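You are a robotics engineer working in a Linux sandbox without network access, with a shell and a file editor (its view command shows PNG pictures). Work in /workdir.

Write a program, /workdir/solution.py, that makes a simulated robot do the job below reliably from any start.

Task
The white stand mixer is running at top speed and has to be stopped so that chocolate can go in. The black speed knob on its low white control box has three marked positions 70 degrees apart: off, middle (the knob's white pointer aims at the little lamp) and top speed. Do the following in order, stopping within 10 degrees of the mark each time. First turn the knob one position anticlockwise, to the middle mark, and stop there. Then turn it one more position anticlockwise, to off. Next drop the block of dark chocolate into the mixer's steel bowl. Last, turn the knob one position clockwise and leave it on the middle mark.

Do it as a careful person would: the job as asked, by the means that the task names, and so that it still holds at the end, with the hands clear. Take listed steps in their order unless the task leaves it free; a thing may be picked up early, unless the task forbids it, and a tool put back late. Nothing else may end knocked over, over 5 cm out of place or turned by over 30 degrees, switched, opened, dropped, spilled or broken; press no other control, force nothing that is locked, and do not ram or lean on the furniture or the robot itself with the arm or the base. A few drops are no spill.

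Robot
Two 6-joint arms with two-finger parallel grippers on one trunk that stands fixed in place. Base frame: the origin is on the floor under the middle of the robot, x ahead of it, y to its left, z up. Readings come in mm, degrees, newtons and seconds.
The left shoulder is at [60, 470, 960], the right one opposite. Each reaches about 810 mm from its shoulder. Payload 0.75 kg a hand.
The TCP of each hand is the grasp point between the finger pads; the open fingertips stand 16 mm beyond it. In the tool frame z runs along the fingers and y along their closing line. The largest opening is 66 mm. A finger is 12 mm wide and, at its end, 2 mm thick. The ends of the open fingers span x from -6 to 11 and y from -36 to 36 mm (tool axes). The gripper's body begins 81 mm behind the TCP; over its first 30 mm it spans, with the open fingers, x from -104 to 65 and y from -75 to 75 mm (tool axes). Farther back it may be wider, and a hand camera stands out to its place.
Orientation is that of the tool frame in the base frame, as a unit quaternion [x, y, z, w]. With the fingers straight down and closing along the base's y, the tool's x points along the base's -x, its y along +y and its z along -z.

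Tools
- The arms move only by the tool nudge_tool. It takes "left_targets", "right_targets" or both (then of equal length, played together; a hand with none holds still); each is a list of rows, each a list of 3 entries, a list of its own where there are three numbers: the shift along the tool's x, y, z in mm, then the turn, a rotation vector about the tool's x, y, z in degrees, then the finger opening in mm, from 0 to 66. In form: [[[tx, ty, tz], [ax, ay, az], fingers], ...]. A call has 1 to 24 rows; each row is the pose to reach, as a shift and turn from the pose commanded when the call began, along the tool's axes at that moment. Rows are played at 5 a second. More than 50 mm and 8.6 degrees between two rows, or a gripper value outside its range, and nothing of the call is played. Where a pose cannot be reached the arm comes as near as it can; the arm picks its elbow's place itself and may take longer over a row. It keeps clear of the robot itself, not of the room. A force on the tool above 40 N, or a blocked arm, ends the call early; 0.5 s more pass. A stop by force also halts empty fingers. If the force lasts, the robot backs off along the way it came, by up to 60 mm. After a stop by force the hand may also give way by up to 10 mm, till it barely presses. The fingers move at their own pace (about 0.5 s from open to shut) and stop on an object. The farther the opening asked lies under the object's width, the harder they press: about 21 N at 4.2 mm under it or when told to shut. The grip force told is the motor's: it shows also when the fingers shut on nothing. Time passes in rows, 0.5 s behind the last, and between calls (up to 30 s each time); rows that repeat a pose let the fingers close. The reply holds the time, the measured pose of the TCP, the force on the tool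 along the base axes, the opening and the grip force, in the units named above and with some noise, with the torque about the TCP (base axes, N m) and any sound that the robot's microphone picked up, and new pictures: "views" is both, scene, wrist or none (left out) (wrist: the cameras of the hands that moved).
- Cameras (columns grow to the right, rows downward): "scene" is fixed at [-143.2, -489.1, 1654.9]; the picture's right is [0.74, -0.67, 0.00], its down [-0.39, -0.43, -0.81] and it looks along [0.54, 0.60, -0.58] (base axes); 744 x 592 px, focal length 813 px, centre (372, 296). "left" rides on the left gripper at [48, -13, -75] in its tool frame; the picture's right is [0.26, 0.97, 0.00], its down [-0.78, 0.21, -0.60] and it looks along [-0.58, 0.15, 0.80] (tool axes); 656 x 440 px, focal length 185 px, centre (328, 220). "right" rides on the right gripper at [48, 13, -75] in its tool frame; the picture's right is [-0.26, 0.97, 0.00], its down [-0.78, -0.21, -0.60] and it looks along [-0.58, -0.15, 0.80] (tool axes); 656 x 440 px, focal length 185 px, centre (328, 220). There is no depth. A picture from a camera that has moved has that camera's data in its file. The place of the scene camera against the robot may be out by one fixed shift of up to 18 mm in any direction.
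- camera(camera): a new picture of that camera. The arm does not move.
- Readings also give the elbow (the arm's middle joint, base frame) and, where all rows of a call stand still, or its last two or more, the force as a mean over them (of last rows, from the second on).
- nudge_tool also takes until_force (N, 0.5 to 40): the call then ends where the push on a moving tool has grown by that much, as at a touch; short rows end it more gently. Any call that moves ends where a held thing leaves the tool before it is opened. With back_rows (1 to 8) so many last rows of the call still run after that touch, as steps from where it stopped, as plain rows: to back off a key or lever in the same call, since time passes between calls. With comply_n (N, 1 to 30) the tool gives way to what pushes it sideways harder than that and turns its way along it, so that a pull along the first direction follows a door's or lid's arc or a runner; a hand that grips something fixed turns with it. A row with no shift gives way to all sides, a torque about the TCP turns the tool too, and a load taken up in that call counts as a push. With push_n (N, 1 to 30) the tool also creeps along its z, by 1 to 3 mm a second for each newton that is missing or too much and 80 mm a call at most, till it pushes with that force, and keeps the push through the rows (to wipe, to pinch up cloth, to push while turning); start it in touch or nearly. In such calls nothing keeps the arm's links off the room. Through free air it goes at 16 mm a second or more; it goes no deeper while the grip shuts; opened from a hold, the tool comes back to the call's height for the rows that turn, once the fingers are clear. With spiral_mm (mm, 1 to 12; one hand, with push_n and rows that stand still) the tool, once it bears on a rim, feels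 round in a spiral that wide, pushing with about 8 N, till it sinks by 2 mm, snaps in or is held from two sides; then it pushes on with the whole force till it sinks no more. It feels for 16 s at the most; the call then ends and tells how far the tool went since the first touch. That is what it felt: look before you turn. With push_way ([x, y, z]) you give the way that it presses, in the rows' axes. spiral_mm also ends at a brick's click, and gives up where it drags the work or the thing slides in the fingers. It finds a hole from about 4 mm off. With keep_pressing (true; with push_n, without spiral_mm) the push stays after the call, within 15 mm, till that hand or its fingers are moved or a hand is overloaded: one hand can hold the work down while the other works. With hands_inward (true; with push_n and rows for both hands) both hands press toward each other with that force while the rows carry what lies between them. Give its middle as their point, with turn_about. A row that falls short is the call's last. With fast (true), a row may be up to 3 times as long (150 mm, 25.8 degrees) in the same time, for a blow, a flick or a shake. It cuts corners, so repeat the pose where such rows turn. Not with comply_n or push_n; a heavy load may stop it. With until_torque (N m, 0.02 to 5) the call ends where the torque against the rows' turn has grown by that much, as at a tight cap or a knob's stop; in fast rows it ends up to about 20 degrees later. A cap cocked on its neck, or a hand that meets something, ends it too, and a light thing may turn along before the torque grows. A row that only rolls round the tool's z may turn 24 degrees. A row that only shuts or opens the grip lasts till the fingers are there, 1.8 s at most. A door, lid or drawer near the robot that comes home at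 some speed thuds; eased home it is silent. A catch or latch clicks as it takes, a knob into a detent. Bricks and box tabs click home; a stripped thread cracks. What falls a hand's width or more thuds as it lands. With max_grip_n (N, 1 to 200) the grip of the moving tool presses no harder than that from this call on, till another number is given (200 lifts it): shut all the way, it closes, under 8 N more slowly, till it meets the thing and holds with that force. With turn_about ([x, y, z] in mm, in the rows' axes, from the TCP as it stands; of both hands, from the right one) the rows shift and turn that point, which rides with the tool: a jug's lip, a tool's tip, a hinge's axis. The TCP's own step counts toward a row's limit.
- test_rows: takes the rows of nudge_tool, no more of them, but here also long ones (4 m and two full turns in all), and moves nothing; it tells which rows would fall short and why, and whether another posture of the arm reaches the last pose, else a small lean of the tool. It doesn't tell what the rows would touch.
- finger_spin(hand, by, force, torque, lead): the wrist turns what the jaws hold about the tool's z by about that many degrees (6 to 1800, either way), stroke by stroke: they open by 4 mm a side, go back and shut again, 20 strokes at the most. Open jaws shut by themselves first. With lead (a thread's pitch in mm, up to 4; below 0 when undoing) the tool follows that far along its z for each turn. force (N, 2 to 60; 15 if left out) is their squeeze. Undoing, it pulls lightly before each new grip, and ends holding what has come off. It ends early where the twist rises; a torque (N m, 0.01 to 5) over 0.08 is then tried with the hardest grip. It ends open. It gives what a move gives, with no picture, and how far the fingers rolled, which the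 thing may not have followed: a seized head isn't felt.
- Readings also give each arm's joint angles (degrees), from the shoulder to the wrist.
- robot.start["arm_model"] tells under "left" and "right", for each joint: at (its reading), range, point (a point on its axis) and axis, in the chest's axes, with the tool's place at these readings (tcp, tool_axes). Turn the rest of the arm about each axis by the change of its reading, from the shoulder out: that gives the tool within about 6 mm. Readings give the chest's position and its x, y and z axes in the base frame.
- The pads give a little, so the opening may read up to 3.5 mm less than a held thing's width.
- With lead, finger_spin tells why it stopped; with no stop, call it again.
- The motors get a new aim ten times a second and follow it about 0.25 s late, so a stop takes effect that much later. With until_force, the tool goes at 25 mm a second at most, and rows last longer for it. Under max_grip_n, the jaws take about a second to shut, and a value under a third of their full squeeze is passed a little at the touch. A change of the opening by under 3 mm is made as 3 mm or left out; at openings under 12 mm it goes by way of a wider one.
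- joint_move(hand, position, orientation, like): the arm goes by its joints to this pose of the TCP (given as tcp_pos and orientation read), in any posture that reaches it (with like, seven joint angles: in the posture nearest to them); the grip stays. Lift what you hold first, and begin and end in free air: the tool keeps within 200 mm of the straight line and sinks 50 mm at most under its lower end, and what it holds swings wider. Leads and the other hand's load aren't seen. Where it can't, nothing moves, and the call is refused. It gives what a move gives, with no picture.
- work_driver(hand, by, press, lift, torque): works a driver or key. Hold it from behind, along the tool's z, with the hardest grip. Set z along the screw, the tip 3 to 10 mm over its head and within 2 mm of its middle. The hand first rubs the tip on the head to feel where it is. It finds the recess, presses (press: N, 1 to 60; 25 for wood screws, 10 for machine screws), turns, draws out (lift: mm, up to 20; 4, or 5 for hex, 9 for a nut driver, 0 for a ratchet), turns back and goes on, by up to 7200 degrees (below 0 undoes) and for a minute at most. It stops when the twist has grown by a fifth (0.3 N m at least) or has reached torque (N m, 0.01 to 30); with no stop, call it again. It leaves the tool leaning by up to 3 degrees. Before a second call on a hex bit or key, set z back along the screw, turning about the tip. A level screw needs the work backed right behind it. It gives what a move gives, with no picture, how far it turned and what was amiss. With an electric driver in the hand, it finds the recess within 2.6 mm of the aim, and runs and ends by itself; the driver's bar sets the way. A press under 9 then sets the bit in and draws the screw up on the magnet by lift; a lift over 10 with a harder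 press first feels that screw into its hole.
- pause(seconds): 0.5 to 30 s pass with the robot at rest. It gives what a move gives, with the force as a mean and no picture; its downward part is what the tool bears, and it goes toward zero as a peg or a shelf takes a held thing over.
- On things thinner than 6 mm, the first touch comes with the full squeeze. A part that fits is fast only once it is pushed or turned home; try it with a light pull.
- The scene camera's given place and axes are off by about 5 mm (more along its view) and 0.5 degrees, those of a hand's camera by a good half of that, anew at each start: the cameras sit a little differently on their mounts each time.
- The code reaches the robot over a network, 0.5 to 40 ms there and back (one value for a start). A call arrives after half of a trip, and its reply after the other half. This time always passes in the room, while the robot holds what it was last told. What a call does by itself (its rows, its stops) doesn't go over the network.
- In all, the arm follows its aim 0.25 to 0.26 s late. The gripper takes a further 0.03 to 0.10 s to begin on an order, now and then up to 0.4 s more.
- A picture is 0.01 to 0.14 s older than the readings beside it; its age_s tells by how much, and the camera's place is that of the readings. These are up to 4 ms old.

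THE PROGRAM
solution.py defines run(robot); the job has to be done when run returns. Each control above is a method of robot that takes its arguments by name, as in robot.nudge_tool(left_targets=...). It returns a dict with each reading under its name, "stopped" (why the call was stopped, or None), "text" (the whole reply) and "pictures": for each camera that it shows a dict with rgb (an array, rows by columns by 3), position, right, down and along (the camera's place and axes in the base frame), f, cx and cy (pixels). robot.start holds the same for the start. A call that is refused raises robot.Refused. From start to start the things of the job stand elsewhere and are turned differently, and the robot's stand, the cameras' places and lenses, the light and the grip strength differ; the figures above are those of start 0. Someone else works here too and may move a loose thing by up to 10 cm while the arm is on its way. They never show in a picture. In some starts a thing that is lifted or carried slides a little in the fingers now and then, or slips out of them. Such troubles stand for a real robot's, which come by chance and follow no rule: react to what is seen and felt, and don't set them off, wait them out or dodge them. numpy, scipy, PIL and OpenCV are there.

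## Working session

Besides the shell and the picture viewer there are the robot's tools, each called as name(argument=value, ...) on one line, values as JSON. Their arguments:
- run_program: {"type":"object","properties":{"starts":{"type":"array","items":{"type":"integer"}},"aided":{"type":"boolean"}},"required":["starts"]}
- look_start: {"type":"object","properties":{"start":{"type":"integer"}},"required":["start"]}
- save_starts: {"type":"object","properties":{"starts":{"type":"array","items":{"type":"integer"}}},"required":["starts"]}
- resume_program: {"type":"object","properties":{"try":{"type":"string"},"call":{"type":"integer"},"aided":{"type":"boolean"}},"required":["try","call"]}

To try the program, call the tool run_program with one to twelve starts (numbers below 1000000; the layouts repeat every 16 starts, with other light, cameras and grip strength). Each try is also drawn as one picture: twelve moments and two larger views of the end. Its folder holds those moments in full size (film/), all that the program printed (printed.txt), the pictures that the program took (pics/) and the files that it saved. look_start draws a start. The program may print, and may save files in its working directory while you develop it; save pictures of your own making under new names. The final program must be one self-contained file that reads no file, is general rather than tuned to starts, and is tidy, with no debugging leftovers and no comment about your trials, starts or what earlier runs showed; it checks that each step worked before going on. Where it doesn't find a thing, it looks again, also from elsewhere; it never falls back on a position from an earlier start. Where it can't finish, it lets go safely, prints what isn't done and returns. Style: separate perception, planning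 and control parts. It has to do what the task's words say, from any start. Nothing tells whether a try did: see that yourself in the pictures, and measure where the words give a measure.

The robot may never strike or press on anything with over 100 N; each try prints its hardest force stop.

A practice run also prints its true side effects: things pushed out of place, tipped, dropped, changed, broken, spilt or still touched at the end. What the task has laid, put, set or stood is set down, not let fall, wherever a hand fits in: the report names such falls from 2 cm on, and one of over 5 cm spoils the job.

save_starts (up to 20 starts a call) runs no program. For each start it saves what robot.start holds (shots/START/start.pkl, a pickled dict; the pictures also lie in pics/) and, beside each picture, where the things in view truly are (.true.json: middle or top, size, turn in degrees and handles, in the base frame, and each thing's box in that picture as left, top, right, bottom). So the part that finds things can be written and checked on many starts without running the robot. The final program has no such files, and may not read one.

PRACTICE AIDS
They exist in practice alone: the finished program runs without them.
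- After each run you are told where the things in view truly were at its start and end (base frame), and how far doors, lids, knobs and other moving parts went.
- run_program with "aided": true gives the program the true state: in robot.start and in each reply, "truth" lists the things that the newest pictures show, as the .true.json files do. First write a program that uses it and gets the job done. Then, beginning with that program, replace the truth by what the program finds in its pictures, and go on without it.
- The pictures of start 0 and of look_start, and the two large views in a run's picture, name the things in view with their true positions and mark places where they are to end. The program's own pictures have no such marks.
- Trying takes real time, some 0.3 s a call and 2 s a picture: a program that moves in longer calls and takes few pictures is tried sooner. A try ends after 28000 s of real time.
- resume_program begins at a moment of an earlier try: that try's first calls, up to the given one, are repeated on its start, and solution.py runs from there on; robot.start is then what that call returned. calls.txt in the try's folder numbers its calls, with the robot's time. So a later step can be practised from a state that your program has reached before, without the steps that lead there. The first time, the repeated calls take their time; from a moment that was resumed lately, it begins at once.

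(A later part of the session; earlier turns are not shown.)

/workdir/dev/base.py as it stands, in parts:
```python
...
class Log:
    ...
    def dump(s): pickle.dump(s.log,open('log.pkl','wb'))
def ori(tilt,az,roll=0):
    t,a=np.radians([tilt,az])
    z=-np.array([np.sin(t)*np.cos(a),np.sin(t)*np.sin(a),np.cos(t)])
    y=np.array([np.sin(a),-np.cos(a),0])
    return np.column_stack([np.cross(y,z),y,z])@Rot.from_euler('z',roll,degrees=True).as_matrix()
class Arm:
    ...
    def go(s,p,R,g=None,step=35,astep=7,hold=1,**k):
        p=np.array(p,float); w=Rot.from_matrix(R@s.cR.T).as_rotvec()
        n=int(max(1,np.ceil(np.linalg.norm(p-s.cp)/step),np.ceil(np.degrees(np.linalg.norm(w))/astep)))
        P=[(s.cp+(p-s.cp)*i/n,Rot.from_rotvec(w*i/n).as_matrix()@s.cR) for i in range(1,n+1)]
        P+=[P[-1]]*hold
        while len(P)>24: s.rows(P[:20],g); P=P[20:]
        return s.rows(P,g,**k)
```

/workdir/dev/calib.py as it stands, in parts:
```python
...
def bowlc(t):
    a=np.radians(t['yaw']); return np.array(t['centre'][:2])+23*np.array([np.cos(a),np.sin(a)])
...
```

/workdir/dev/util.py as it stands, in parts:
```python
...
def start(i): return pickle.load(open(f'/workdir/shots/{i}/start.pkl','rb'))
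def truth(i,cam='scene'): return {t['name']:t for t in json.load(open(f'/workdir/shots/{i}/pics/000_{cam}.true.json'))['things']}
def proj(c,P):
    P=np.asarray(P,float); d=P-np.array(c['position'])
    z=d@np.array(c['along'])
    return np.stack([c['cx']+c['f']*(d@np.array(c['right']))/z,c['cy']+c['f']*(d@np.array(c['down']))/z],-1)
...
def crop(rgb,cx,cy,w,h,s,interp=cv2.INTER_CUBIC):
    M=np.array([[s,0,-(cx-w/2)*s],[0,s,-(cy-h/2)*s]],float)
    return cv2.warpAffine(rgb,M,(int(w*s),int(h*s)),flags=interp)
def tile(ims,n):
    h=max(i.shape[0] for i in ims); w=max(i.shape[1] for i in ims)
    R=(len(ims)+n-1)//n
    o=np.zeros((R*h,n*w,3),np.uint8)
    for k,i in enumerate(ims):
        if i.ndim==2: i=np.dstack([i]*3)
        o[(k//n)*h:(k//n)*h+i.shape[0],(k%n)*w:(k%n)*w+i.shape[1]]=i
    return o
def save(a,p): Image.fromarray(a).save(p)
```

View /workdir/dev/a.png

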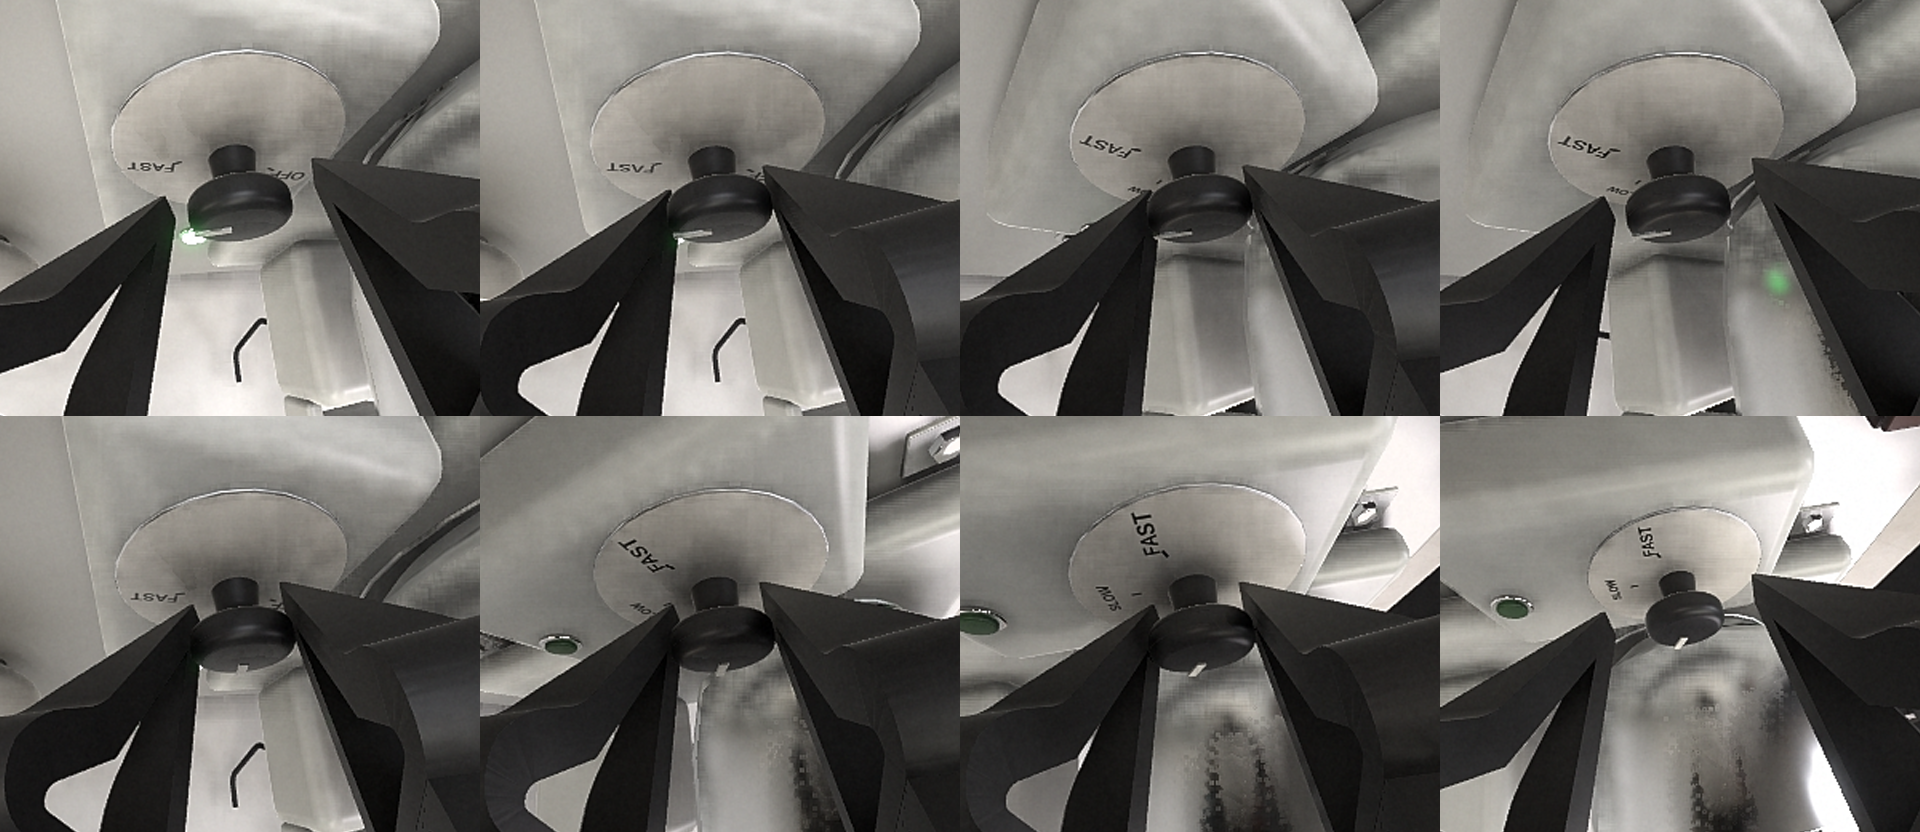

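```bash
cd /workdir/dev; cat > t2.py <<'E'
from calib import *
cams=pickle.load(open('cams.pkl','rb'))
def boxw(lo,hi):
    L=[]
    for a in range(3):
        b,c=(a+1)%3,(a+2)%3
        for u in(lo,hi):
            for v in(lo,hi):
                p=np.zeros((2,3)); p[:,a]=[lo[a],hi[a]]; p[:,b]=u[b]; p[:,c]=v[c]; L.append(p)
    return L
B=[([-16,-75,-111],[28,75,-81]),([-104,-22,-125],[-60,22,-85]),([40,3,-95],[65,25,-72]),([-25,-30,-225],[25,30,-111])]
def draw(i,h,S=2.4):
    c=cams[i]; d=start(i)
    R=Rot.from_quat(d[h+'_orientation']).as_matrix(); p=np.array(d[h+'_tcp_pos'])
    im=cv2.resize((255*(c['rgb']/255.)**0.5).astype(np.uint8),None,fx=S,fy=S,interpolation=cv2.INTER_CUBIC)
    L=[x for b in B for x in boxw(*b)]
    for s in(-1,1):
        L.append(np.array([[6,33*s,16],[-6,33*s,16],[-12,33*s,-60],[12,33*s,-60],[6,33*s,16],[12,66*s,-50],[-12,66*s,-50],[-6,33*s,16]]))
    for P in L:
        cv2.polylines(im,[((proj(c,p+P@R.T)*S-0.5)*16).astype(np.int32)],False,(255,0,0),1,cv2.LINE_AA,4)
    u=proj(c,p+R@[-15,0,-100])*S
    return crop(im,u[0],u[1],640,800,1)
save(tile([draw(*a) for a in [(1,'right'),(6,'right'),(17,'right'),(9,'right'),(7,'right',3.5),(0,'left',4)]],3),'a.png')
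E
python3 t2.py
```

```text
(no output)
```

View /workdir/dev/a.png

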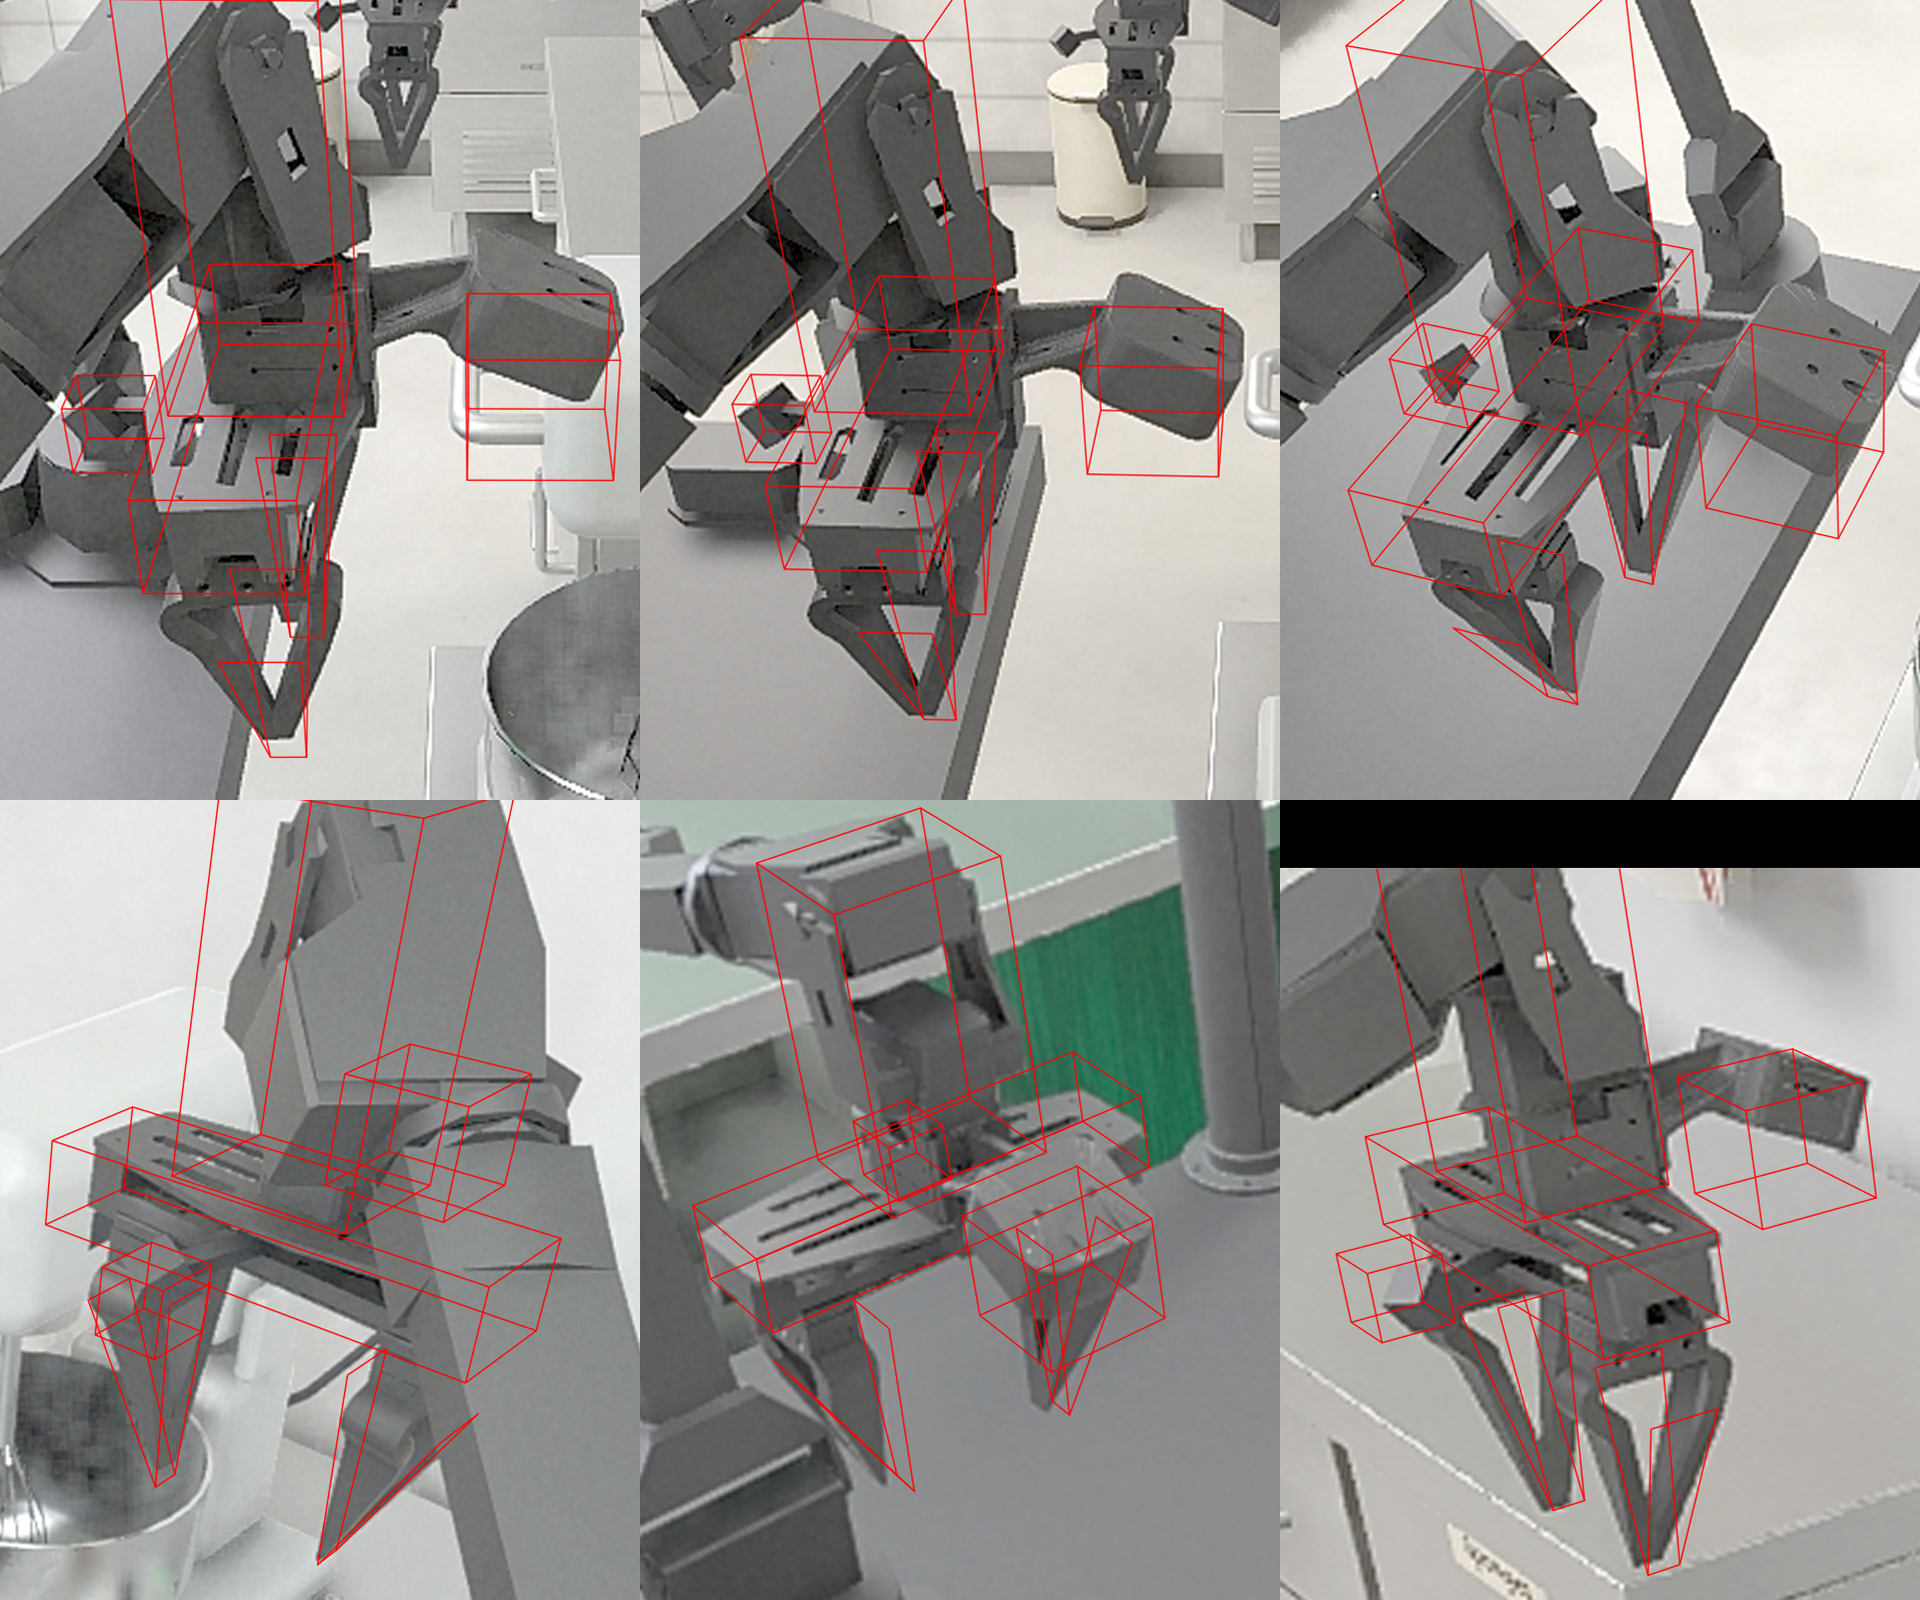

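```bash
cd /workdir
cd dev; cat > kin.py <<'E'
import numpy as np
from scipy.spatial.transform import Rotation as Rot
S=np.array([60,-470,960.]); L1=np.hypot(300,60); L2=300.; L3=199.8; A0=np.arctan2(60,300)
def ik(p,R):
    W=p-L3*R[:,2]-S; yaw=np.arctan2(W[1],W[0]); r=np.hypot(W[0],W[1]); d=np.linalg.norm(W)
    up=np.arctan2(r,W[2])-np.arccos((L1**2+d*d-L2**2)/(2*L1*d))
    bend=np.pi-np.arccos((L1**2+L2**2-d*d)/(2*L1*L2))
    h=np.array([np.cos(yaw),np.sin(yaw),0]); n=np.array([-h[1],h[0],0]); 
    f=h*np.sin(up+bend)+np.array([0,0,1])*np.cos(up+bend)
    a=np.cross(f,R[:,2]); q5=np.arctan2(np.linalg.norm(a),f@R[:,2]); a/=np.linalg.norm(a)
    q4=np.arctan2(np.cross(n,a)@f,n@a); q6=np.arctan2(np.cross(a,R[:,1])@R[:,2],a@R[:,1])
    return np.degrees([yaw,up-A0,bend+A0,q4,q5,q6])
E
cat > t3.py <<'E'
from kin import *
import pickle,sys
for f in sys.argv[1:]:
    L=pickle.load(open(f'../runs/{f}/log.pkl','rb'))
    o=L[0][2]; cp=np.array(o['right_tcp_pos']); cR=Rot.from_quat(o['right_orientation']).as_matrix()
    qp=np.delete(o['right_joint angles'],2)
    print('model check',(ik(cp,cR)-qp).round(2))
    for n,k,o in L[1:45]:
        if n!='nudge_tool': continue
        t,a,g=k['right_targets'][-1]; cp=cp+cR@t; cR=cR@Rot.from_rotvec(a,degrees=True).as_matrix()
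        q=np.delete(o['right_joint angles'],2); qr=ik(np.array(o['right_tcp_pos']),Rot.from_quat(o['right_orientation']).as_matrix())
        print('dq',(q-qp).round(1),'\terr',(q-ik(cp,cR)).round(1),'\tmodel',(q-qr).round(1)); qp=q
E
python3 t3.py 002_start0 003_start0 | tr -s ' '
```

```text
model check [ 0.02 -0.14 0.13 -0.02 -0.13 0.01]
dq [ 40.5 37. -42.4 -0.4 5.3 0.4] 	err [-0.2 0.2 -0. -0.5 0.3 -0.1] 	model [ 0. 0.1 -0.1 -0. 0. 0. ]
dq [ -0.8 9.5 -4.2 1. -14.7 -5.6] 	err [ 0.3 0.5 -0.3 -0.5 0.9 0.3] 	model [ 0. 0.1 -0.2 -0.1 0.1 0. ]
dq [ -2.7 -1.3 19. 7. -30.3 -14.2] 	err [ 0.4 2. -0.5 -0.7 0.6 0.6] 	model [-0. 0.2 -0.3 -0.1 0.2 0. ]
dq [ -1.3 -4.1 18.7 7.6 -23.2 -7.9] 	err [ 0.1 2. 0.2 -0.3 0.1 -0.2] 	model [-0. 0.1 -0.1 -0.1 0. -0. ]
dq [ 0. -0.1 0. -0.2 0. 0.4] 	err [ 0.1 1.9 0.2 -0.5 0.1 0.2] 	model [ 0. 0.1 -0.1 -0.1 0. -0. ]
dq [ 0. -0.1 0.4 0.2 -0.1 -0.2] 	err [ 0.1 1.8 0.6 -0.3 0. -0. ] 	model [-0. 0.1 -0. 0.1 -0.1 -0.3]
dq [ 0. -0.1 0. -0.5 -0.1 0. ] 	err [ 0.1 1.7 0.6 -0.8 -0.1 -0. ] 	model [ 0. 0.1 -0.1 -0.1 -0. 0.1]
dq [ -8. 12.9 -22.3 17.3 25.2 -42. ] 	err [ 0.1 -0.1 0.8 -0.5 -0.3 0.1] 	model [-0. 0.1 -0.2 -0.1 0.1 0. ]
dq [ 19.6 -11.4 19.9 -52.8 -23. 105.7] 	err [-0.1 0.4 0.9 -0.2 -0.3 -0.3] 	model [-0.1 0.1 -0.1 0.2 0. -0.3]
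dq [-10.8 2. -0.4 35.7 -4.8 -63.4] 	err [ 0.1 0.2 0.1 -0.7 0.1 0.2] 	model [-0. 0.2 -0.3 -0.2 0.2 0. ]
model check [ 0.02 -0.14 0.13 -0.02 -0.13 0.01]
dq [ 40.5 36.8 -42.2 -0.3 4.9 0.4] 	err [-0.2 0. 0.2 -0.4 -0.1 -0.1] 	model [-0. 0. -0.1 0.1 -0. -0.1]
dq [ 4.3 -1. 34.2 -11.4 -66.7 19.5] 	err [-0. 0. -0.7 -0.1 0.8 -0.2] 	model [-0. 0. -0.1 0. -0. -0. ]
dq [-0.6 7.9 -2.2 -0.3 -4.7 0.2] 	err [ 0.4 0.1 0.4 -0.2 0.7 -0. ] 	model [-0. 0.1 -0.1 0. 0. -0.1]
dq [-0.4 0.6 -1.7 0.4 0.6 -0.5] 	err [ 0.3 0.1 0.5 -0.4 0.2 0.3] 	model [ 0. 0.1 -0.2 -0. 0.1 0.1]
dq [-0.7 4.7 -3.1 0.1 -1.3 -0.4] 	err [ 0.1 0.2 0.1 -0.3 0.8 0.1] 	model [ 0. 0.1 -0.1 -0.1 0.1 0.2]
dq [ 0.1 0. 0. -0.1 -0.1 0.2] 	err [-0.1 0.3 -0.1 -0.1 0.8 -0.2] 	model [-0. 0.1 -0.1 0. 0. -0. ]
dq [ 0.2 0.1 0. -0.3 -0.3 0.4] 	err [-0.1 0.6 -0.5 -0.1 0.6 -0.2] 	model [-0.1 0.1 -0.2 0.1 0.1 -0.1]
dq [ 0. 0. 0.5 0. -0.2 0. ] 	err [-0.1 1. -0.7 -0.1 0.7 -0.2] 	model [ 0. 0.2 -0.2 -0.1 0.2 0.1]
dq [ 0. 1.1 -0.3 -0.1 -0.7 0.1] 	err [ 0.1 0.2 0.3 -0.2 0.6 -0.1] 	model [-0. 0.2 -0.2 -0. 0.1 -0.1]
dq [ 0. 0.5 -1.3 0.2 0.4 -0.2] 	err [ 0.3 0.1 0.3 -0.3 0.4 0.3] 	model [ 0. 0.2 -0.2 -0.1 0.1 0.1]
dq [-0.1 0. -0.1 0.1 0. -0.1] 	err [ 0.3 0.2 -0.3 -0.3 0.8 0.3] 	model [ 0.1 0.1 -0.2 0. 0.1 -0. ]
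dq [-0.1 0. 0.1 0. -0.4 0. ] 	err [ 0.3 0.3 -0.7 -0.2 0.8 0.2] 	model [-0.1 0.1 -0.2 0.2 0.1 -0.2]
dq [ 0. 0. 0.1 -0.1 -0.2 -0.1] 	err [ 0.3 0.3 -0.6 -0.3 0.6 0.1] 	model [-0.1 0.1 -0.1 0.1 0.1 -0.1]
dq [ -2.7 -0.4 0.7 12.9 -1.6 -22. ] 	err [ 0.3 0.4 -0.7 -0.7 0.6 0.6] 	model [ 0. 0.1 -0.3 -0.2 0.1 0.1]
dq [ -2.7 0.6 -0.8 12.9 2. -22. ] 	err [ 0.4 0.2 -0.2 -0.6 -0. 0.5] 	model [ 0. 0.1 -0.1 -0. -0. 0.1]
dq [ 0. 0. 0. 0.2 0. -0.1] 	err [ 0.4 0.2 -0.2 -0.4 -0. 0.4] 	model [ 0.1 0.2 -0.1 -0.2 -0. 0.1]
dq [-1.1 -4.5 3.4 -0.4 3.3 -0.3] 	err [ 0.2 2.6 -0.9 -0.8 0.5 0.4] 	model [-0. 0.1 -0.1 -0. 0. -0.1]
dq [ 7. -0.9 1.9 -25.7 -2.1 44.5] 	err [-0.1 1.9 -0.2 -0.1 0.1 -0.5] 	model [ 0. 0.1 -0.1 -0.1 0.1 0. ]
dq [ 0.2 -0.4 -1.5 0.3 2.7 -0.1] 	err [-0.1 2.3 0.5 -0.3 -0.1 0. ] 	model [ 0. 0.1 -0.1 0. 0.1 -0.1]
dq [ 0.1 0. -1.8 0.2 1.7 -0.4] 	err [-0.1 2.3 0.2 -0.3 0. -0.1] 	model [ 0.1 0.1 -0.1 -0.1 0.1 0.1]
dq [-0.1 2.1 -2. 0. -1.9 0. ] 	err [ 0.3 0. 0.6 -0.3 0.2 0. ] 	model [ 0. 0.1 -0.2 -0.1 0.2 -0.1]
dq [-0.6 1.5 0.7 -0.1 -3.1 0. ] 	err [ 0.2 0.1 -0.5 -0.1 0.4 -0.2] 	model [-0. 0.1 -0.1 0. 0. -0. ]
dq [ 0. 0. 2. -0.5 -1.6 0.5] 	err [ 0.1 0.5 -0.6 -0.2 0.4 -0.3] 	model [-0. 0.1 -0.2 -0. 0.1 0. ]
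dq [0. 0. 0.1 0. 0.3 0. ] 	err [ 0.1 0.7 -0.1 -0.3 0.1 -0.2] 	model [ 0. 0.1 -0.1 -0.1 0.2 0.1]
dq [ 0. 1. -0.3 0. -0.6 0. ] 	err [ 0.3 -0.2 0.9 -0.3 0.1 -0.1] 	model [-0. 0.1 -0.2 0.1 0.1 -0.1]
dq [-0.2 0.8 -2.1 0.3 1. -0.4] 	err [ 0.2 -0.3 0.9 -0.4 -0. 0.1] 	model [-0. 0.1 -0.1 0. 0. -0.1]
dq [ 0. 0.1 0. 0. -0.2 0. ] 	err [ 0.1 -0.1 0.4 -0.2 0.2 -0.2] 	model [-0. 0.1 -0.1 0.2 0. -0.2]
dq [ 0. 0. 0. -0.1 -0.2 0.1] 	err [-0. 0. -0.2 -0.1 0.4 -0.4] 	model [ 0. 0.1 -0. -0. -0. -0. ]
dq [0.1 0.1 0. 0.1 0. 0. ] 	err [ 0.1 0.1 -0.2 -0. 0.4 -0.4] 	model [-0. 0.1 0. 0.1 -0.1 -0.2]
dq [ -2.6 -0.3 0.5 12.3 -1.4 -21.3] 	err [ 0.3 0.3 -0.5 -1.1 0.6 0.8] 	model [-0. 0.1 -0.2 0.1 0.1 -0.1]
dq [ -2.7 0.4 -0.5 13.1 1.5 -22.2] 	err [ 0.3 -0. 0.3 -0.8 -0.4 0.6] 	model [ 0. 0.1 -0.1 0. 0. 0.1]
dq [ -2.5 1.9 -3.4 9.4 5.9 -18.3] 	err [ 0.3 -0.1 0.3 -0.9 -0.6 0.8] 	model [-0. 0.1 -0.1 0.1 -0. -0.2]
dq [ -2.1 3.2 -5.6 6. 8.5 -14.7] 	err [ 0.3 -0.1 0.3 -0.7 -0.4 0.5] 	model [ 0. 0.1 -0.1 0. 0.1 0.1]
```

```bash
cd /workdir/dev; cat > t4.py <<'E'
from kin import *
from calib import bowlc
from util import *
from base import ori
def hull(A,B,step=9):
    # A,B: (x0,x1,y0,y1,z)
    A,B=np.array(A,float),np.array(B,float); P=[]
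    n=int(abs(A[4]-B[4])/step)+2
    for k,t in enumerate(np.linspace(0,1,n)):
        x0,x1,y0,y1,z=A+(B-A)*t
        xs=np.linspace(x0,x1,int((x1-x0)/step)+2); ys=np.linspace(y0,y1,int(abs(y1-y0)/step)+2)
        for i,x in enumerate(xs):
            for j,y in enumerate(ys):
                if k in(0,n-1) or i in(0,len(xs)-1) or j in(0,len(ys)-1): P.append((x,y,z))
    return np.array(P)
def hand(w):
    h=w/2
    F=np.vstack([hull((-6,6,h,h+2,16),(-17,33,h,h+20,-50)),hull((-17,33,h,h+20,-50),(-17,25,h,h+25,-81))])
    B=[hull((-17,21,40,75,-81),(-17,21,40,75,-108)),hull((-17,21,-75,-40,-81),(-17,21,-75,-40,-108)),hull((-26,32,-40,40,-81),(-26,32,-40,40,-108)),hull((-106,-26,-22,22,-97),(-106,-26,-22,22,-140),14),hull((32,65,3,25,-70),(32,65,3,25,-92)),hull((-30,30,-32,32,-108),(-30,30,-32,32,-225),16)]
    return np.vstack([F,F*[1,-1,1]]+B)
def box(P,lo,hi):
    d=np.maximum(np.array(lo)-P,P-np.array(hi)); return np.linalg.norm(np.maximum(d,0),axis=-1)+np.minimum(d.max(-1),0)
H=hand(46); print(H.shape)
for i in range(16):
    T=truth(i); K=np.array(T['cream mixer speed dial']['handles'][0]); O=K*[1,1,0]; b=T['cream mixer bowl']; bc=bowlc(b); ha=np.radians(b['yaw']+180)
    tilts=np.arange(25,61,5); azs=np.arange(-180,-39,5)
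    out=np.zeros((2,len(tilts),len(azs)))
    for a,t in enumerate(tilts):
        for c,az in enumerate(azs):
            R=ori(t,az); P=K+H@R.T; Q=P-O
            reach=np.linalg.norm(K-L3*R[:,2]-S)
            if reach>596: out[:,a,c]=-99; continue
            r=np.hypot(*(P[:,:2]-bc).T); z=P[:,2]
            rz=np.interp(z,[890,910,940,1025],[65,88,100,104])
            d=[np.hypot(np.maximum(r-rz,0),np.maximum(z-1025,0))+np.minimum(r-rz,0)*(z<1025),box(Q,[-85,100,1130],[225,210,1235]),box(Q,[-63,-214,860],[-6,-156,996]),box(Q,[125,85,890],[225,210,1130])]
            u=(P[:,:2]-bc)@[np.cos(ha),np.sin(ha)]; v=(P[:,:2]-bc)@[-np.sin(ha),np.cos(ha)]
            hd=box(np.c_[u,v,z],[95,-7,940],[150,7,1014]); ring=box(np.c_[r,0*r,z],[0,-70,940],[150,70,1014])
            m=min(x.min() for x in d); out[0,a,c]=min(m,hd.min()); out[1,a,c]=min(m,ring.min())
    s='%2d K%s bowl%s h%4d'%(i,K[:2],(bc-K[:2]).round(),(b['yaw']+360)%360-180)
    for k,n in((0,15),(0,8),(1,15),(1,8)):
        W=np.lib.stride_tricks.sliding_window_view(out[k],n,axis=1).min(-1); a,c=np.unravel_index(W.argmax(),W.shape)
        s+=' | %3.0f t%d az%d'%(W.max(),tilts[a],azs[c])
    print(s)
E
python3 t4.py
```

```text
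(1296, 3)
 0 K[520. -75.] bowl[-22. 146.] h  74 |  22 t45 az-135 |  33 t35 az-105 | -16 t60 az-135 |  -5 t55 az-105
 1 K[ 470. -125.] bowl[-12. 140.] h  69 |  20 t40 az-120 |  27 t30 az-100 | -13 t60 az-120 |  -9 t60 az-100
 2 K[ 470. -125.] bowl[ -3. 170.] h -50 |  46 t35 az-135 |  49 t35 az-125 |   1 t45 az-125 |   7 t50 az-105
 3 K[520. -75.] bowl[-28. 148.] h 107 |  24 t45 az-135 |  35 t35 az-105 | -16 t60 az-135 |  -5 t55 az-105
 4 K[520. -25.] bowl[ -0. 182.] h -58 |  43 t40 az-155 |  53 t30 az-140 |   5 t55 az-145 |  16 t45 az-110
 5 K[520. -25.] bowl[  6. 151.] h-151 |  26 t45 az-145 |  36 t40 az-115 | -10 t60 az-140 |  -4 t55 az-110
 6 K[ 520. -125.] bowl[ 22. 146.] h 143 |  28 t40 az-135 |  35 t30 az-115 | -10 t60 az-140 |  -5 t60 az-125
 7 K[520. -25.] bowl[-12. 146.] h 117 |  19 t50 az-145 |  29 t45 az-110 | -17 t60 az-140 |  -5 t60 az-105
 8 K[520. -75.] bowl[-31. 160.] h-101 |   3 t55 az-135 |  20 t45 az-100 |  -8 t60 az-135 |   1 t45 az-100
 9 K[ 470. -125.] bowl[  6. 147.] h  77 |  26 t40 az-125 |  35 t30 az-110 | -10 t60 az-130 |  -5 t55 az-110
10 K[470. -25.] bowl[  6. 134.] h 166 |  14 t40 az-130 |  23 t30 az-110 | -16 t60 az-130 | -10 t60 az-115
11 K[470. -25.] bowl[ 16. 182.] h -93 |  16 t35 az-135 |  23 t30 az-120 |  12 t45 az-130 |  18 t35 az-115
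12 K[ 570. -125.] bowl[  9. 164.] h-125 |  12 t50 az-145 |  43 t40 az-115 |  -5 t60 az-145 |   3 t55 az-110
13 K[470. -75.] bowl[ 22. 152.] h-148 |  33 t40 az-135 |  41 t35 az-115 |  -6 t60 az-135 |  -2 t55 az-115
14 K[520. -75.] bowl[  9. 198.] h -91 |  25 t45 az-135 |  36 t25 az-115 |  24 t45 az-135 |  34 t25 az-110
15 K[470. -75.] bowl[ -5. 129.] h 133 |   9 t40 az-125 |  18 t30 az-105 | -19 t60 az-125 | -11 t60 az-105
```

```bash
cd /workdir
cat dev/base.py > solution.py; cat >> solution.py <<'E'
def run(robot):
    r=Log(robot); a=Arm(r)
    T={t['name']:t for t in robot.start['truth']}
    K=np.array(T['cream mixer speed dial']['handles'][0]); c=T['chocolate block']; C=np.array(c['centre'])
    try:
        a.go([300,-470,1160],ori(0,-180),views='both')
        a.go([300,-420,1180],ori(35,-125),views='wrist')
        a.go(K+[-130,-120,190],ori(0,-135),views='wrist')
        a.go(K+[-50,-90,200],ori(30,-115),views='both')
        a.go(K+[-90,-70,140],ori(35,-135),views='wrist')
        R=ori(40,-135); a.go(K-R[:,2]*80,R,views='wrist')
        R=ori(40,-105); a.go(K-R[:,2]*70,R,views='wrist')
        R=ori(45,-80); a.go(K-R[:,2]*70,R,views='wrist')
        R=ori(40,-115); a.go(K-R[:,2]*100,R); a.go(K-R[:,2]*45,R,views='wrist')
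        a.go(K-R[:,2]*120,R)
        R=ori(55,-115); a.go(K+[-30,-10,165],R,views='both')
        a.go(K+[-110,-110,170],ori(20,-135))
        az=min([c['yaw']+k*180 for k in range(-3,3)],key=lambda x:abs(x+150))
        a.go(C+[0,0,190],ori(0,az),views='wrist')
        a.go(C+[0,0,105],ori(0,az),views='wrist')
    finally: r.dump()
E
```

```text
(no output)
```

run_program(starts=[1,2,4,5,7,8,10,11,12,13,14,15], aided=true)

```text
start 1: the program ran to its end; ended at 26 s after 15 calls; force stops 0; side effects: none; picture: runs/004_start1/film.png
truly, at the start (base frame, mm): cream mixer speed dial middle [470.0, -125.0, 928.0], turned to 140.0 degrees (shut 0.0, open 140.0); chocolate block middle [394.0, -206.0, 868.0], turned 25.0 degrees; cream mixer bowl middle [466.0, 36.0, 958.0], turned -111.0 degrees; lid middle [435.0, -310.0, 991.0], turned -90.0 degrees; single cream carton middle [435.0, -310.0, 926.0], turned -90.0 degrees; cream mixer head middle [551.0, 30.0, 1169.0], turned to -0.0 degrees (shut 0.0, open 58.0); cream mixer whisk middle [465.0, 30.0, 962.0], turned to 10314.2 degrees (shut 0.0, open 360.0)
truly, at the end (base frame, mm): cream mixer speed dial middle [470.0, -125.0, 928.0], turned to 140.0 degrees (shut 0.0, open 140.0); chocolate block middle [394.0, -206.0, 868.0], turned 25.0 degrees; cream mixer bowl middle [466.0, 36.0, 958.0], turned -111.0 degrees; lid middle [435.0, -310.0, 991.0], turned -90.0 degrees; single cream carton middle [435.0, -310.0, 926.0], turned -90.0 degrees; cream mixer whisk middle [465.0, 30.0, 962.0], turned to 46879.5 degrees (shut 0.0, open 360.0); cream dish middle [675.0, -290.0, 891.0], turned -90.0 degrees; cream mixer head middle [551.0, 30.0, 1169.0], turned to -0.0 degrees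 (shut 0.0, open 58.0)
truly, parts that move: cream mixer speed dial turns from 0 (shut) to 140 (open) degrees: 140 at the start, 140 to 140 on the way, 140 at the end; cream mixer head turns from 0 (shut) to 58 (open) degrees: -0 at the start, -0 to -0 on the way, -0 at the end; cream mixer whisk turns from 0 (shut) to 360 (open) degrees: 10314.2 at the start, 10314.2 to 46879.5 on the way, 46879.5 at the end
w 66.0 0.0 q [-0.8, -18.8, 0.0, 91.3, 0.8, 108.4, -0.6] None []
t 5.2 cmd [ 300. -420. 1180.] err [ 2.2 -4.5 -1. ] [ 0.8  0.4 -0. ] F [10.3, -1.9, 10.3] [-0.11, 0.0, -0.15] w 66.0 0.0 q [-15.9, -30.4, 0.0, 102.4, 33.5, 94.7, -63.8] None []
t 7.1 cmd [ 340. -245. 1122.] err [-1.4 -2.1  1.6] [ 0.7 -0.1  0.3] F [-11.4, -11.5, -12.5] [0.33, -0.28, 0.06] w 66.0 0.1 q [38.4, 0.4, 0.0, 77.3, 0.4, 101.8, -6.8] None []
t 9.0 cmd [ 420. -215. 1132.] err [0.4 0.7 0. ] [-0.1  0.3 -0.1] F [8.3, 5.6, 8.6] [-0.3, 0.31, 0.1] w 66.0 0.0 q [27.4, 0.7, 0.0, 80.5, 18.3, 75.4, -38.4] None []
t 10.4 cmd [ 380. -195. 1072.] err [ 3.1  1.3 -5.7] [-0.3  1.   0.2] F [14.0, 9.2, 5.6] [-0.18, 0.35, 0.02] w 66.0 0.1 q [38.7, -8.3, 0.0, 104.7, 5.1, 49.8, -8.4] None []
t 11.7 cmd [ 433.6 -161.4  993.3] err [-2.2  2.6  6.6] [ 0.5 -0.2  0.1] F [0.7, 1.2, 6.2] [-0.28, 0.31, 0.07] w 66.0 0.0 q [38.0, 2.9, 0.0, 107.6, 9.6, 29.7, -13.8] None []
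t 13.5 cmd [ 458.4 -168.5  985.6] err [-2.1  0.3  1.4] [ 0.4  0.1 -0.2] F [-15.0, -6.0, -3.6] [-0.03, -0.34, -0.17] w 66.0 0.1 q [26.0, 12.2, 0.0, 97.6, 40.2, 48.9, -70.1] None []
t 15.0 cmd [ 478.6 -173.7  981.5] err [-2.2  0.3  1.5] [ 0.1 -0.1 -0.3] F [-18.8, -5.3, -1.8] [-0.13, -0.3, -0.28] w 66.0 0.1 q [19.7, 24.7, 0.0, 81.5, 47.2, 71.6, -95.0] None []
t 17.0 cmd [ 442.8 -183.3 1008.6] err [ 3.1  1.5 -9.2] [-0.3  1.1  0.3] F [17.0, 6.9, 1.0] [0.02, 0.35, 0.21] w 66.0 0.0 q [27.2, 6.5, 0.0, 102.4, 34.8, 44.4, -57.4] None []
t 18.1 cmd [ 457.8 -151.2  966.5] err [-3.8 -2.9  1. ] [0.1 0.1 0. ] F [-12.8, -8.1, 0.0] [-0.15, 0.29, 0.23] w 66.0 0.0 q [30.4, 11.9, 0.0, 101.9, 36.9, 37.8, -58.6] None []
t 19.4 cmd [ 437.4 -194.9 1023.9] err [ 1.5  2.4 -9.3] [-0.1  0.8  0.3] F [14.6, 9.6, -1.0] [0.19, -0.31, -0.22] w 66.0 0.1 q [26.3, 3.5, 0.0, 103.4, 34.2, 46.3, -57.1] None []
t 20.8 cmd [ 440. -135. 1097.] err [  1.1  -1.3 -15.7] [-1.   2.2  0.1] F [2.3, -1.0, -6.4] [-0.24, 0.26, 0.27] w 66.0 0.1 q [30.7, 2.5, 0.0, 98.2, 44.8, 41.2, -58.1] None []
t 22.8 cmd [ 360. -235. 1102.] err [  2.3  -1.2 -11.9] [-0.5  1.2 -0.1] F [1.7, -0.2, -9.8] [0.25, -0.24, 0.04] w 66.0 0.0 q [36.0, -7.6, 0.0, 94.9, 3.4, 74.3, -9.2] None []
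t 24.5 cmd [ 394. -206. 1058.] err [-1.  -2.4  1.9] [ 0.2 -0.2  0.2] F [-14.4, -11.8, -10.7] [0.19, -0.33, 0.03] w 66.0 0.1 q [38.2, 12.5, 0.0, 73.7, 0.0, 93.5, 12.9] None []
t 25.8 cmd [ 394. -206.  973.] err [ 0.3 -0.6  7.1] [ 0.5 -0.6  0.1] F [2.0, 2.0, 5.7] [-0.26, 0.27, 0.05] w 66.0 0.2 q [38.2, 13.6, 0.0, 87.5, 0.0, 78.1, 13.0] None []

start 2: the program ran to its end; ended at 25 s after 15 calls; force stops 0; side effects: none; picture: runs/004_start2/film.png
truly, at the start (base frame, mm): cream mixer speed dial middle [470.0, -125.0, 928.0], turned to 140.0 degrees (shut 0.0, open 140.0); chocolate block middle [358.0, -197.0, 868.0], turned -84.0 degrees; cream mixer bowl middle [482.0, 27.0, 958.0], turned 130.0 degrees; single cream carton middle [435.0, -310.0, 926.0], turned -90.0 degrees
truly, at the end (base frame, mm): cream mixer speed dial middle [470.0, -125.0, 928.0], turned to 140.0 degrees (shut 0.0, open 140.0); chocolate block middle [358.0, -197.0, 868.0], turned -84.0 degrees; cream mixer bowl middle [482.0, 27.0, 958.0], turned 130.0 degrees; single cream carton middle [435.0, -310.0, 926.0], turned -90.0 degrees; cream mixer whisk middle [465.0, 30.0, 962.0], turned to 45181.5 degrees (shut 0.0, open 360.0); cream dish middle [675.0, -290.0, 891.0], turned -90.0 degrees; cream mixer head middle [551.0, 30.0, 1169.0], turned to -0.0 degrees (shut 0.0, open 58.0)
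truly, parts that move: cream mixer speed dial turns from 0 (shut) to 140 (open) degrees: 140 at the start, 140 to 140 on the way, 140 at the end; cream mixer whisk turns from 0 (shut) to 360 (open) degrees: 17899 at the start, 17899 to 45181.5 on the way, 45181.5 at the end; cream mixer head turns from 0 (shut) to 58 (open) degrees: -0 at the start, -0 to -0 on the way, -0 at the end
0, -19.3, 0.0, 90.8, 0.1, 109.0, -0.1] None []
t 3.7 cmd [ 300. -420. 1180.] err [ 3.  -1.2 -1.3] [-0.2  0.7 -0.3] F [8.1, 0.3, 9.1] [-0.1, 0.24, 0.02] w 66.0 0.0 q [-13.9, -30.4, 0.0, 102.0, 32.0, 94.0, -62.1] None []
t 5.7 cmd [ 340. -245. 1122.] err [-0.8 -0.9 -1.9] [-0.3  0.   0. ] F [-10.9, -10.6, -11.7] [0.27, -0.19, 0.02] w 66.0 0.0 q [38.9, 1.0, 0.0, 77.3, -0.3, 101.9, -6.2] None []
t 7.6 cmd [ 420. -215. 1132.] err [ 1.1  2.3 -4.9] [-0.9  0.5  0. ] F [9.1, 4.5, 8.0] [-0.32, 0.24, 0.08] w 66.0 0.1 q [28.0, 1.1, 0.0, 80.7, 17.5, 75.1, -38.1] None []
t 8.9 cmd [ 380. -195. 1072.] err [  2.4   0.1 -11.6] [-1.3  1.1 -0.1] F [12.9, 8.2, 5.1] [-0.17, 0.32, 0.02] w 66.0 0.0 q [39.0, -8.0, 0.0, 105.3, 4.0, 49.7, -7.7] None []
t 10.3 cmd [ 433.6 -161.4  993.3] err [-1.1 -0.8  1. ] [-0.5 -0.2 -0. ] F [-0.9, 1.6, 6.4] [-0.29, 0.26, 0.08] w 66.0 0.0 q [37.9, 3.2, 0.0, 107.9, 8.2, 29.5, -12.9] None []
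t 12.0 cmd [ 458.4 -168.5  985.6] err [-2.8 -1.1 -1.8] [-0.7  0.1  0. ] F [-14.8, -5.9, -2.8] [-0.04, -0.35, -0.15] w 66.0 0.0 q [26.2, 12.3, 0.0, 97.6, 39.1, 49.1, -69.7] None []
t 13.6 cmd [ 478.6 -173.7  981.5] err [-1.8 -0.8 -2.7] [-0.9  0.2 -0.2] F [-17.3, -5.0, -2.6] [-0.06, -0.29, -0.23] w 66.0 0.1 q [19.8, 25.0, 0.0, 81.3, 46.2, 71.7, -94.4] None []
t 15.5 cmd [ 442.8 -183.3 1008.6] err [  2.3  -0.1 -13.3] [-1.   1.3  0.3] F [15.6, 6.0, 0.5] [0.01, 0.26, 0.15] w 66.0 0.0 q [27.3, 6.6, 0.0, 102.7, 34.1, 44.2, -57.0] None []
t 16.6 cmd [ 457.8 -151.2  966.5] err [-2.3 -4.2 -3.9] [-0.7  0.4  0.2] F [-12.4, -8.4, -1.1] [-0.17, 0.28, 0.23] w 66.0 0.1 q [30.3, 12.5, 0.0, 101.7, 36.2, 37.8, -58.4] None []
t 18.0 cmd [ 437.4 -194.9 1023.9] err [  1.5   1.8 -10.4] [-1.   1.   0.2] F [14.0, 9.9, -0.1] [0.14, -0.25, -0.16] w 66.0 0.2 q [26.4, 3.7, 0.0, 103.0, 33.0, 46.7, -56.0] None []
t 19.3 cmd [ 440. -135. 1097.] err [  1.4  -2.1 -18.1] [-1.8  1.9 -0. ] F [1.0, -0.2, -7.5] [-0.18, 0.2, 0.22] w 66.0 0.2 q [30.8, 2.7, 0.0, 98.2, 43.6, 41.1, -57.5] None []
t 21.3 cmd [ 360. -235. 1102.] err [  2.5  -0.6 -11. ] [-1.3  1.4  0. ] F [0.1, 0.0, -9.4] [0.27, -0.16, 0.0] w 66.0 0.0 q [36.3, -7.2, 0.0, 94.1, 2.9, 75.2, -9.1] None []
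t 23.6 cmd [ 358. -197. 1058.] err [ 0.5 -1.9 -0.7] [-0.3 -0.2 -0.5] F [-11.5, -12.2, -8.4] [0.33, -0.19, -0.05] w 66.0 0.1 q [42.4, 8.6, 0.0, 79.6, -0.3, 91.9, -53.2] None []
t 24.9 cmd [ 358. -197.  973.] err [ 0.7 -0.6  4.7] [-0.1 -0.2 -0.2] F [1.1, 0.8, 5.9] [-0.17, 0.33, -0.07] w 66.0 0.0 q [42.5, 10.1, 0.0, 92.9, -0.3, 76.8, -53.3] None []

start 4: the program ran to its end; ended at 26 s after 15 calls; force stops 0; side effects: none; picture: runs/004_start4/film.png
truly, at the start (base frame, mm): cream mixer speed dial middle [520.0, -25.0, 928.0], turned to 140.0 degrees (shut 0.0, open 140.0); chocolate block middle [445.0, -95.0, 868.0], turned -66.0 degrees; cream mixer bowl middle [532.0, 137.0, 958.0], turned 122.0 degrees; lid middle [485.0, -210.0, 991.0], turned -90.0 degrees; single cream carton middle [485.0, -210.0, 926.0], turned -90.0 degrees; cream mixer whisk middle [515.0, 130.0, 962.0], turned to 9889.7 degrees (shut 0.0, open 360.0)
truly, at the end (base frame, mm): cream mixer speed dial middle [520.0, -25.0, 928.0], turned to 140.0 degrees (shut 0.0, open 140.0); chocolate block middle [445.0, -95.0, 868.0], turned -66.0 degrees; cream mixer bowl middle [532.0, 137.0, 958.0], turned 122.0 degrees; single cream carton middle [485.0, -210.0, 926.0], turned -90.0 degrees; lid middle [485.0, -210.0, 991.0], turned -90.0 degrees; cream mixer whisk middle [515.0, 130.0, 962.0], turned to 46822.9 degrees (shut 0.0, open 360.0); cream dish middle [725.0, -190.0, 891.0], turned -90.0 degrees; cream mixer head middle [601.0, 130.0, 1169.0], turned to -0.0 degrees (shut 0.0, open 58.0)
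truly, parts that move: cream mixer speed dial turns from 0 (shut) to 140 (open) degrees: 140 at the start, 140 to 140 on the way, 140 at the end; cream mixer whisk turns from 0 (shut) to 360 (open) degrees: 9889.7 at the start, 9889.7 to 46822.9 on the way, 46822.9 at the end; cream mixer head turns from 0 (shut) to 58 (open) degrees: -0 at the start, -0 to -0 on the way, -0 at the end
0.05, 0.35, 0.11] w 66.1 0.0 q [-14.6, -30.7, 0.0, 102.5, 32.6, 94.2, -63.1] None []
t 6.3 cmd [ 390. -145. 1122.] err [ 0.2 -0.7 -0.9] [-0.4 -0.3  0. ] F [-16.5, -17.4, -15.1] [0.33, -0.19, 0.07] w 66.1 0.0 q [44.7, 26.7, 0.0, 39.8, -0.5, 113.6, -0.6] None []
t 8.2 cmd [ 470. -115. 1132.] err [  3.8   3.8 -17.5] [-1.8  1.5 -0.4] F [18.9, 14.9, 10.3] [-0.33, 0.26, 0.05] w 66.1 0.1 q [36.1, 24.0, 0.0, 50.2, 13.4, 81.5, -27.6] None []
t 9.6 cmd [ 430.  -95. 1072.] err [  5.6   1.5 -17.3] [-1.9  1.   0.2] F [14.8, 12.6, 5.5] [-0.25, 0.28, 0.05] w 66.1 0.1 q [45.3, 12.7, 0.0, 80.6, -0.9, 53.9, 0.3] None []
t 10.9 cmd [483.6 -61.4 993.3] err [-4.4 -0.7 -1.3] [-1.1  0.5  0.3] F [-12.8, -10.0, -1.3] [-0.35, 0.27, -0.02] w 66.1 0.1 q [44.0, 21.9, 0.0, 81.3, 0.7, 37.9, -1.8] None []
t 12.7 cmd [508.4 -68.5 985.6] err [-1.6  0.3 -2.2] [-0.5  0.1 -0.3] F [-17.2, -10.2, -3.2] [0.05, -0.33, -0.21] w 66.1 0.1 q [34.0, 30.4, 0.0, 69.3, 31.4, 52.7, -54.0] None []
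t 14.2 cmd [528.6 -73.7 981.5] err [-0.6 -0.3 -3. ] [-0.8  0.1 -0.3] F [-25.3, -12.7, -4.6] [0.0, -0.27, -0.3] w 66.1 0.1 q [27.7, 45.6, 0.0, 45.5, 42.9, 76.9, -77.5] None []
t 16.2 cmd [ 492.8  -83.3 1008.6] err [  3.4   0.5 -21.8] [-1.5  1.6  0.3] F [18.2, 11.4, 1.3] [-0.13, 0.33, 0.19] w 66.1 0.1 q [35.4, 25.1, 0.0, 76.7, 25.4, 47.4, -41.8] None []
t 17.3 cmd [507.8 -51.2 966.5] err [-1.3 -3.6 -3.6] [-0.7  0.4  0.3] F [-14.6, -12.7, -0.2] [-0.16, 0.32, 0.16] w 66.1 0.1 q [37.4, 30.6, 0.0, 72.9, 25.3, 43.7, -41.3] None []
t 18.7 cmd [ 487.4  -94.9 1023.9] err [  1.7   1.8 -19.7] [-1.3  1.5  0.2] F [17.1, 13.4, -0.5] [0.2, -0.27, -0.2] w 66.1 0.1 q [34.9, 21.9, 0.0, 78.7, 25.4, 48.4, -41.8] None []
t 20.0 cmd [ 490.  -35. 1097.] err [  1.   -1.3 -21.3] [-2.2  1.5  0.1] F [-3.2, -4.4, -5.5] [-0.24, 0.19, 0.22] w 66.1 0.1 q [38.5, 21.8, 0.0, 71.7, 32.4, 42.1, -42.0] None []
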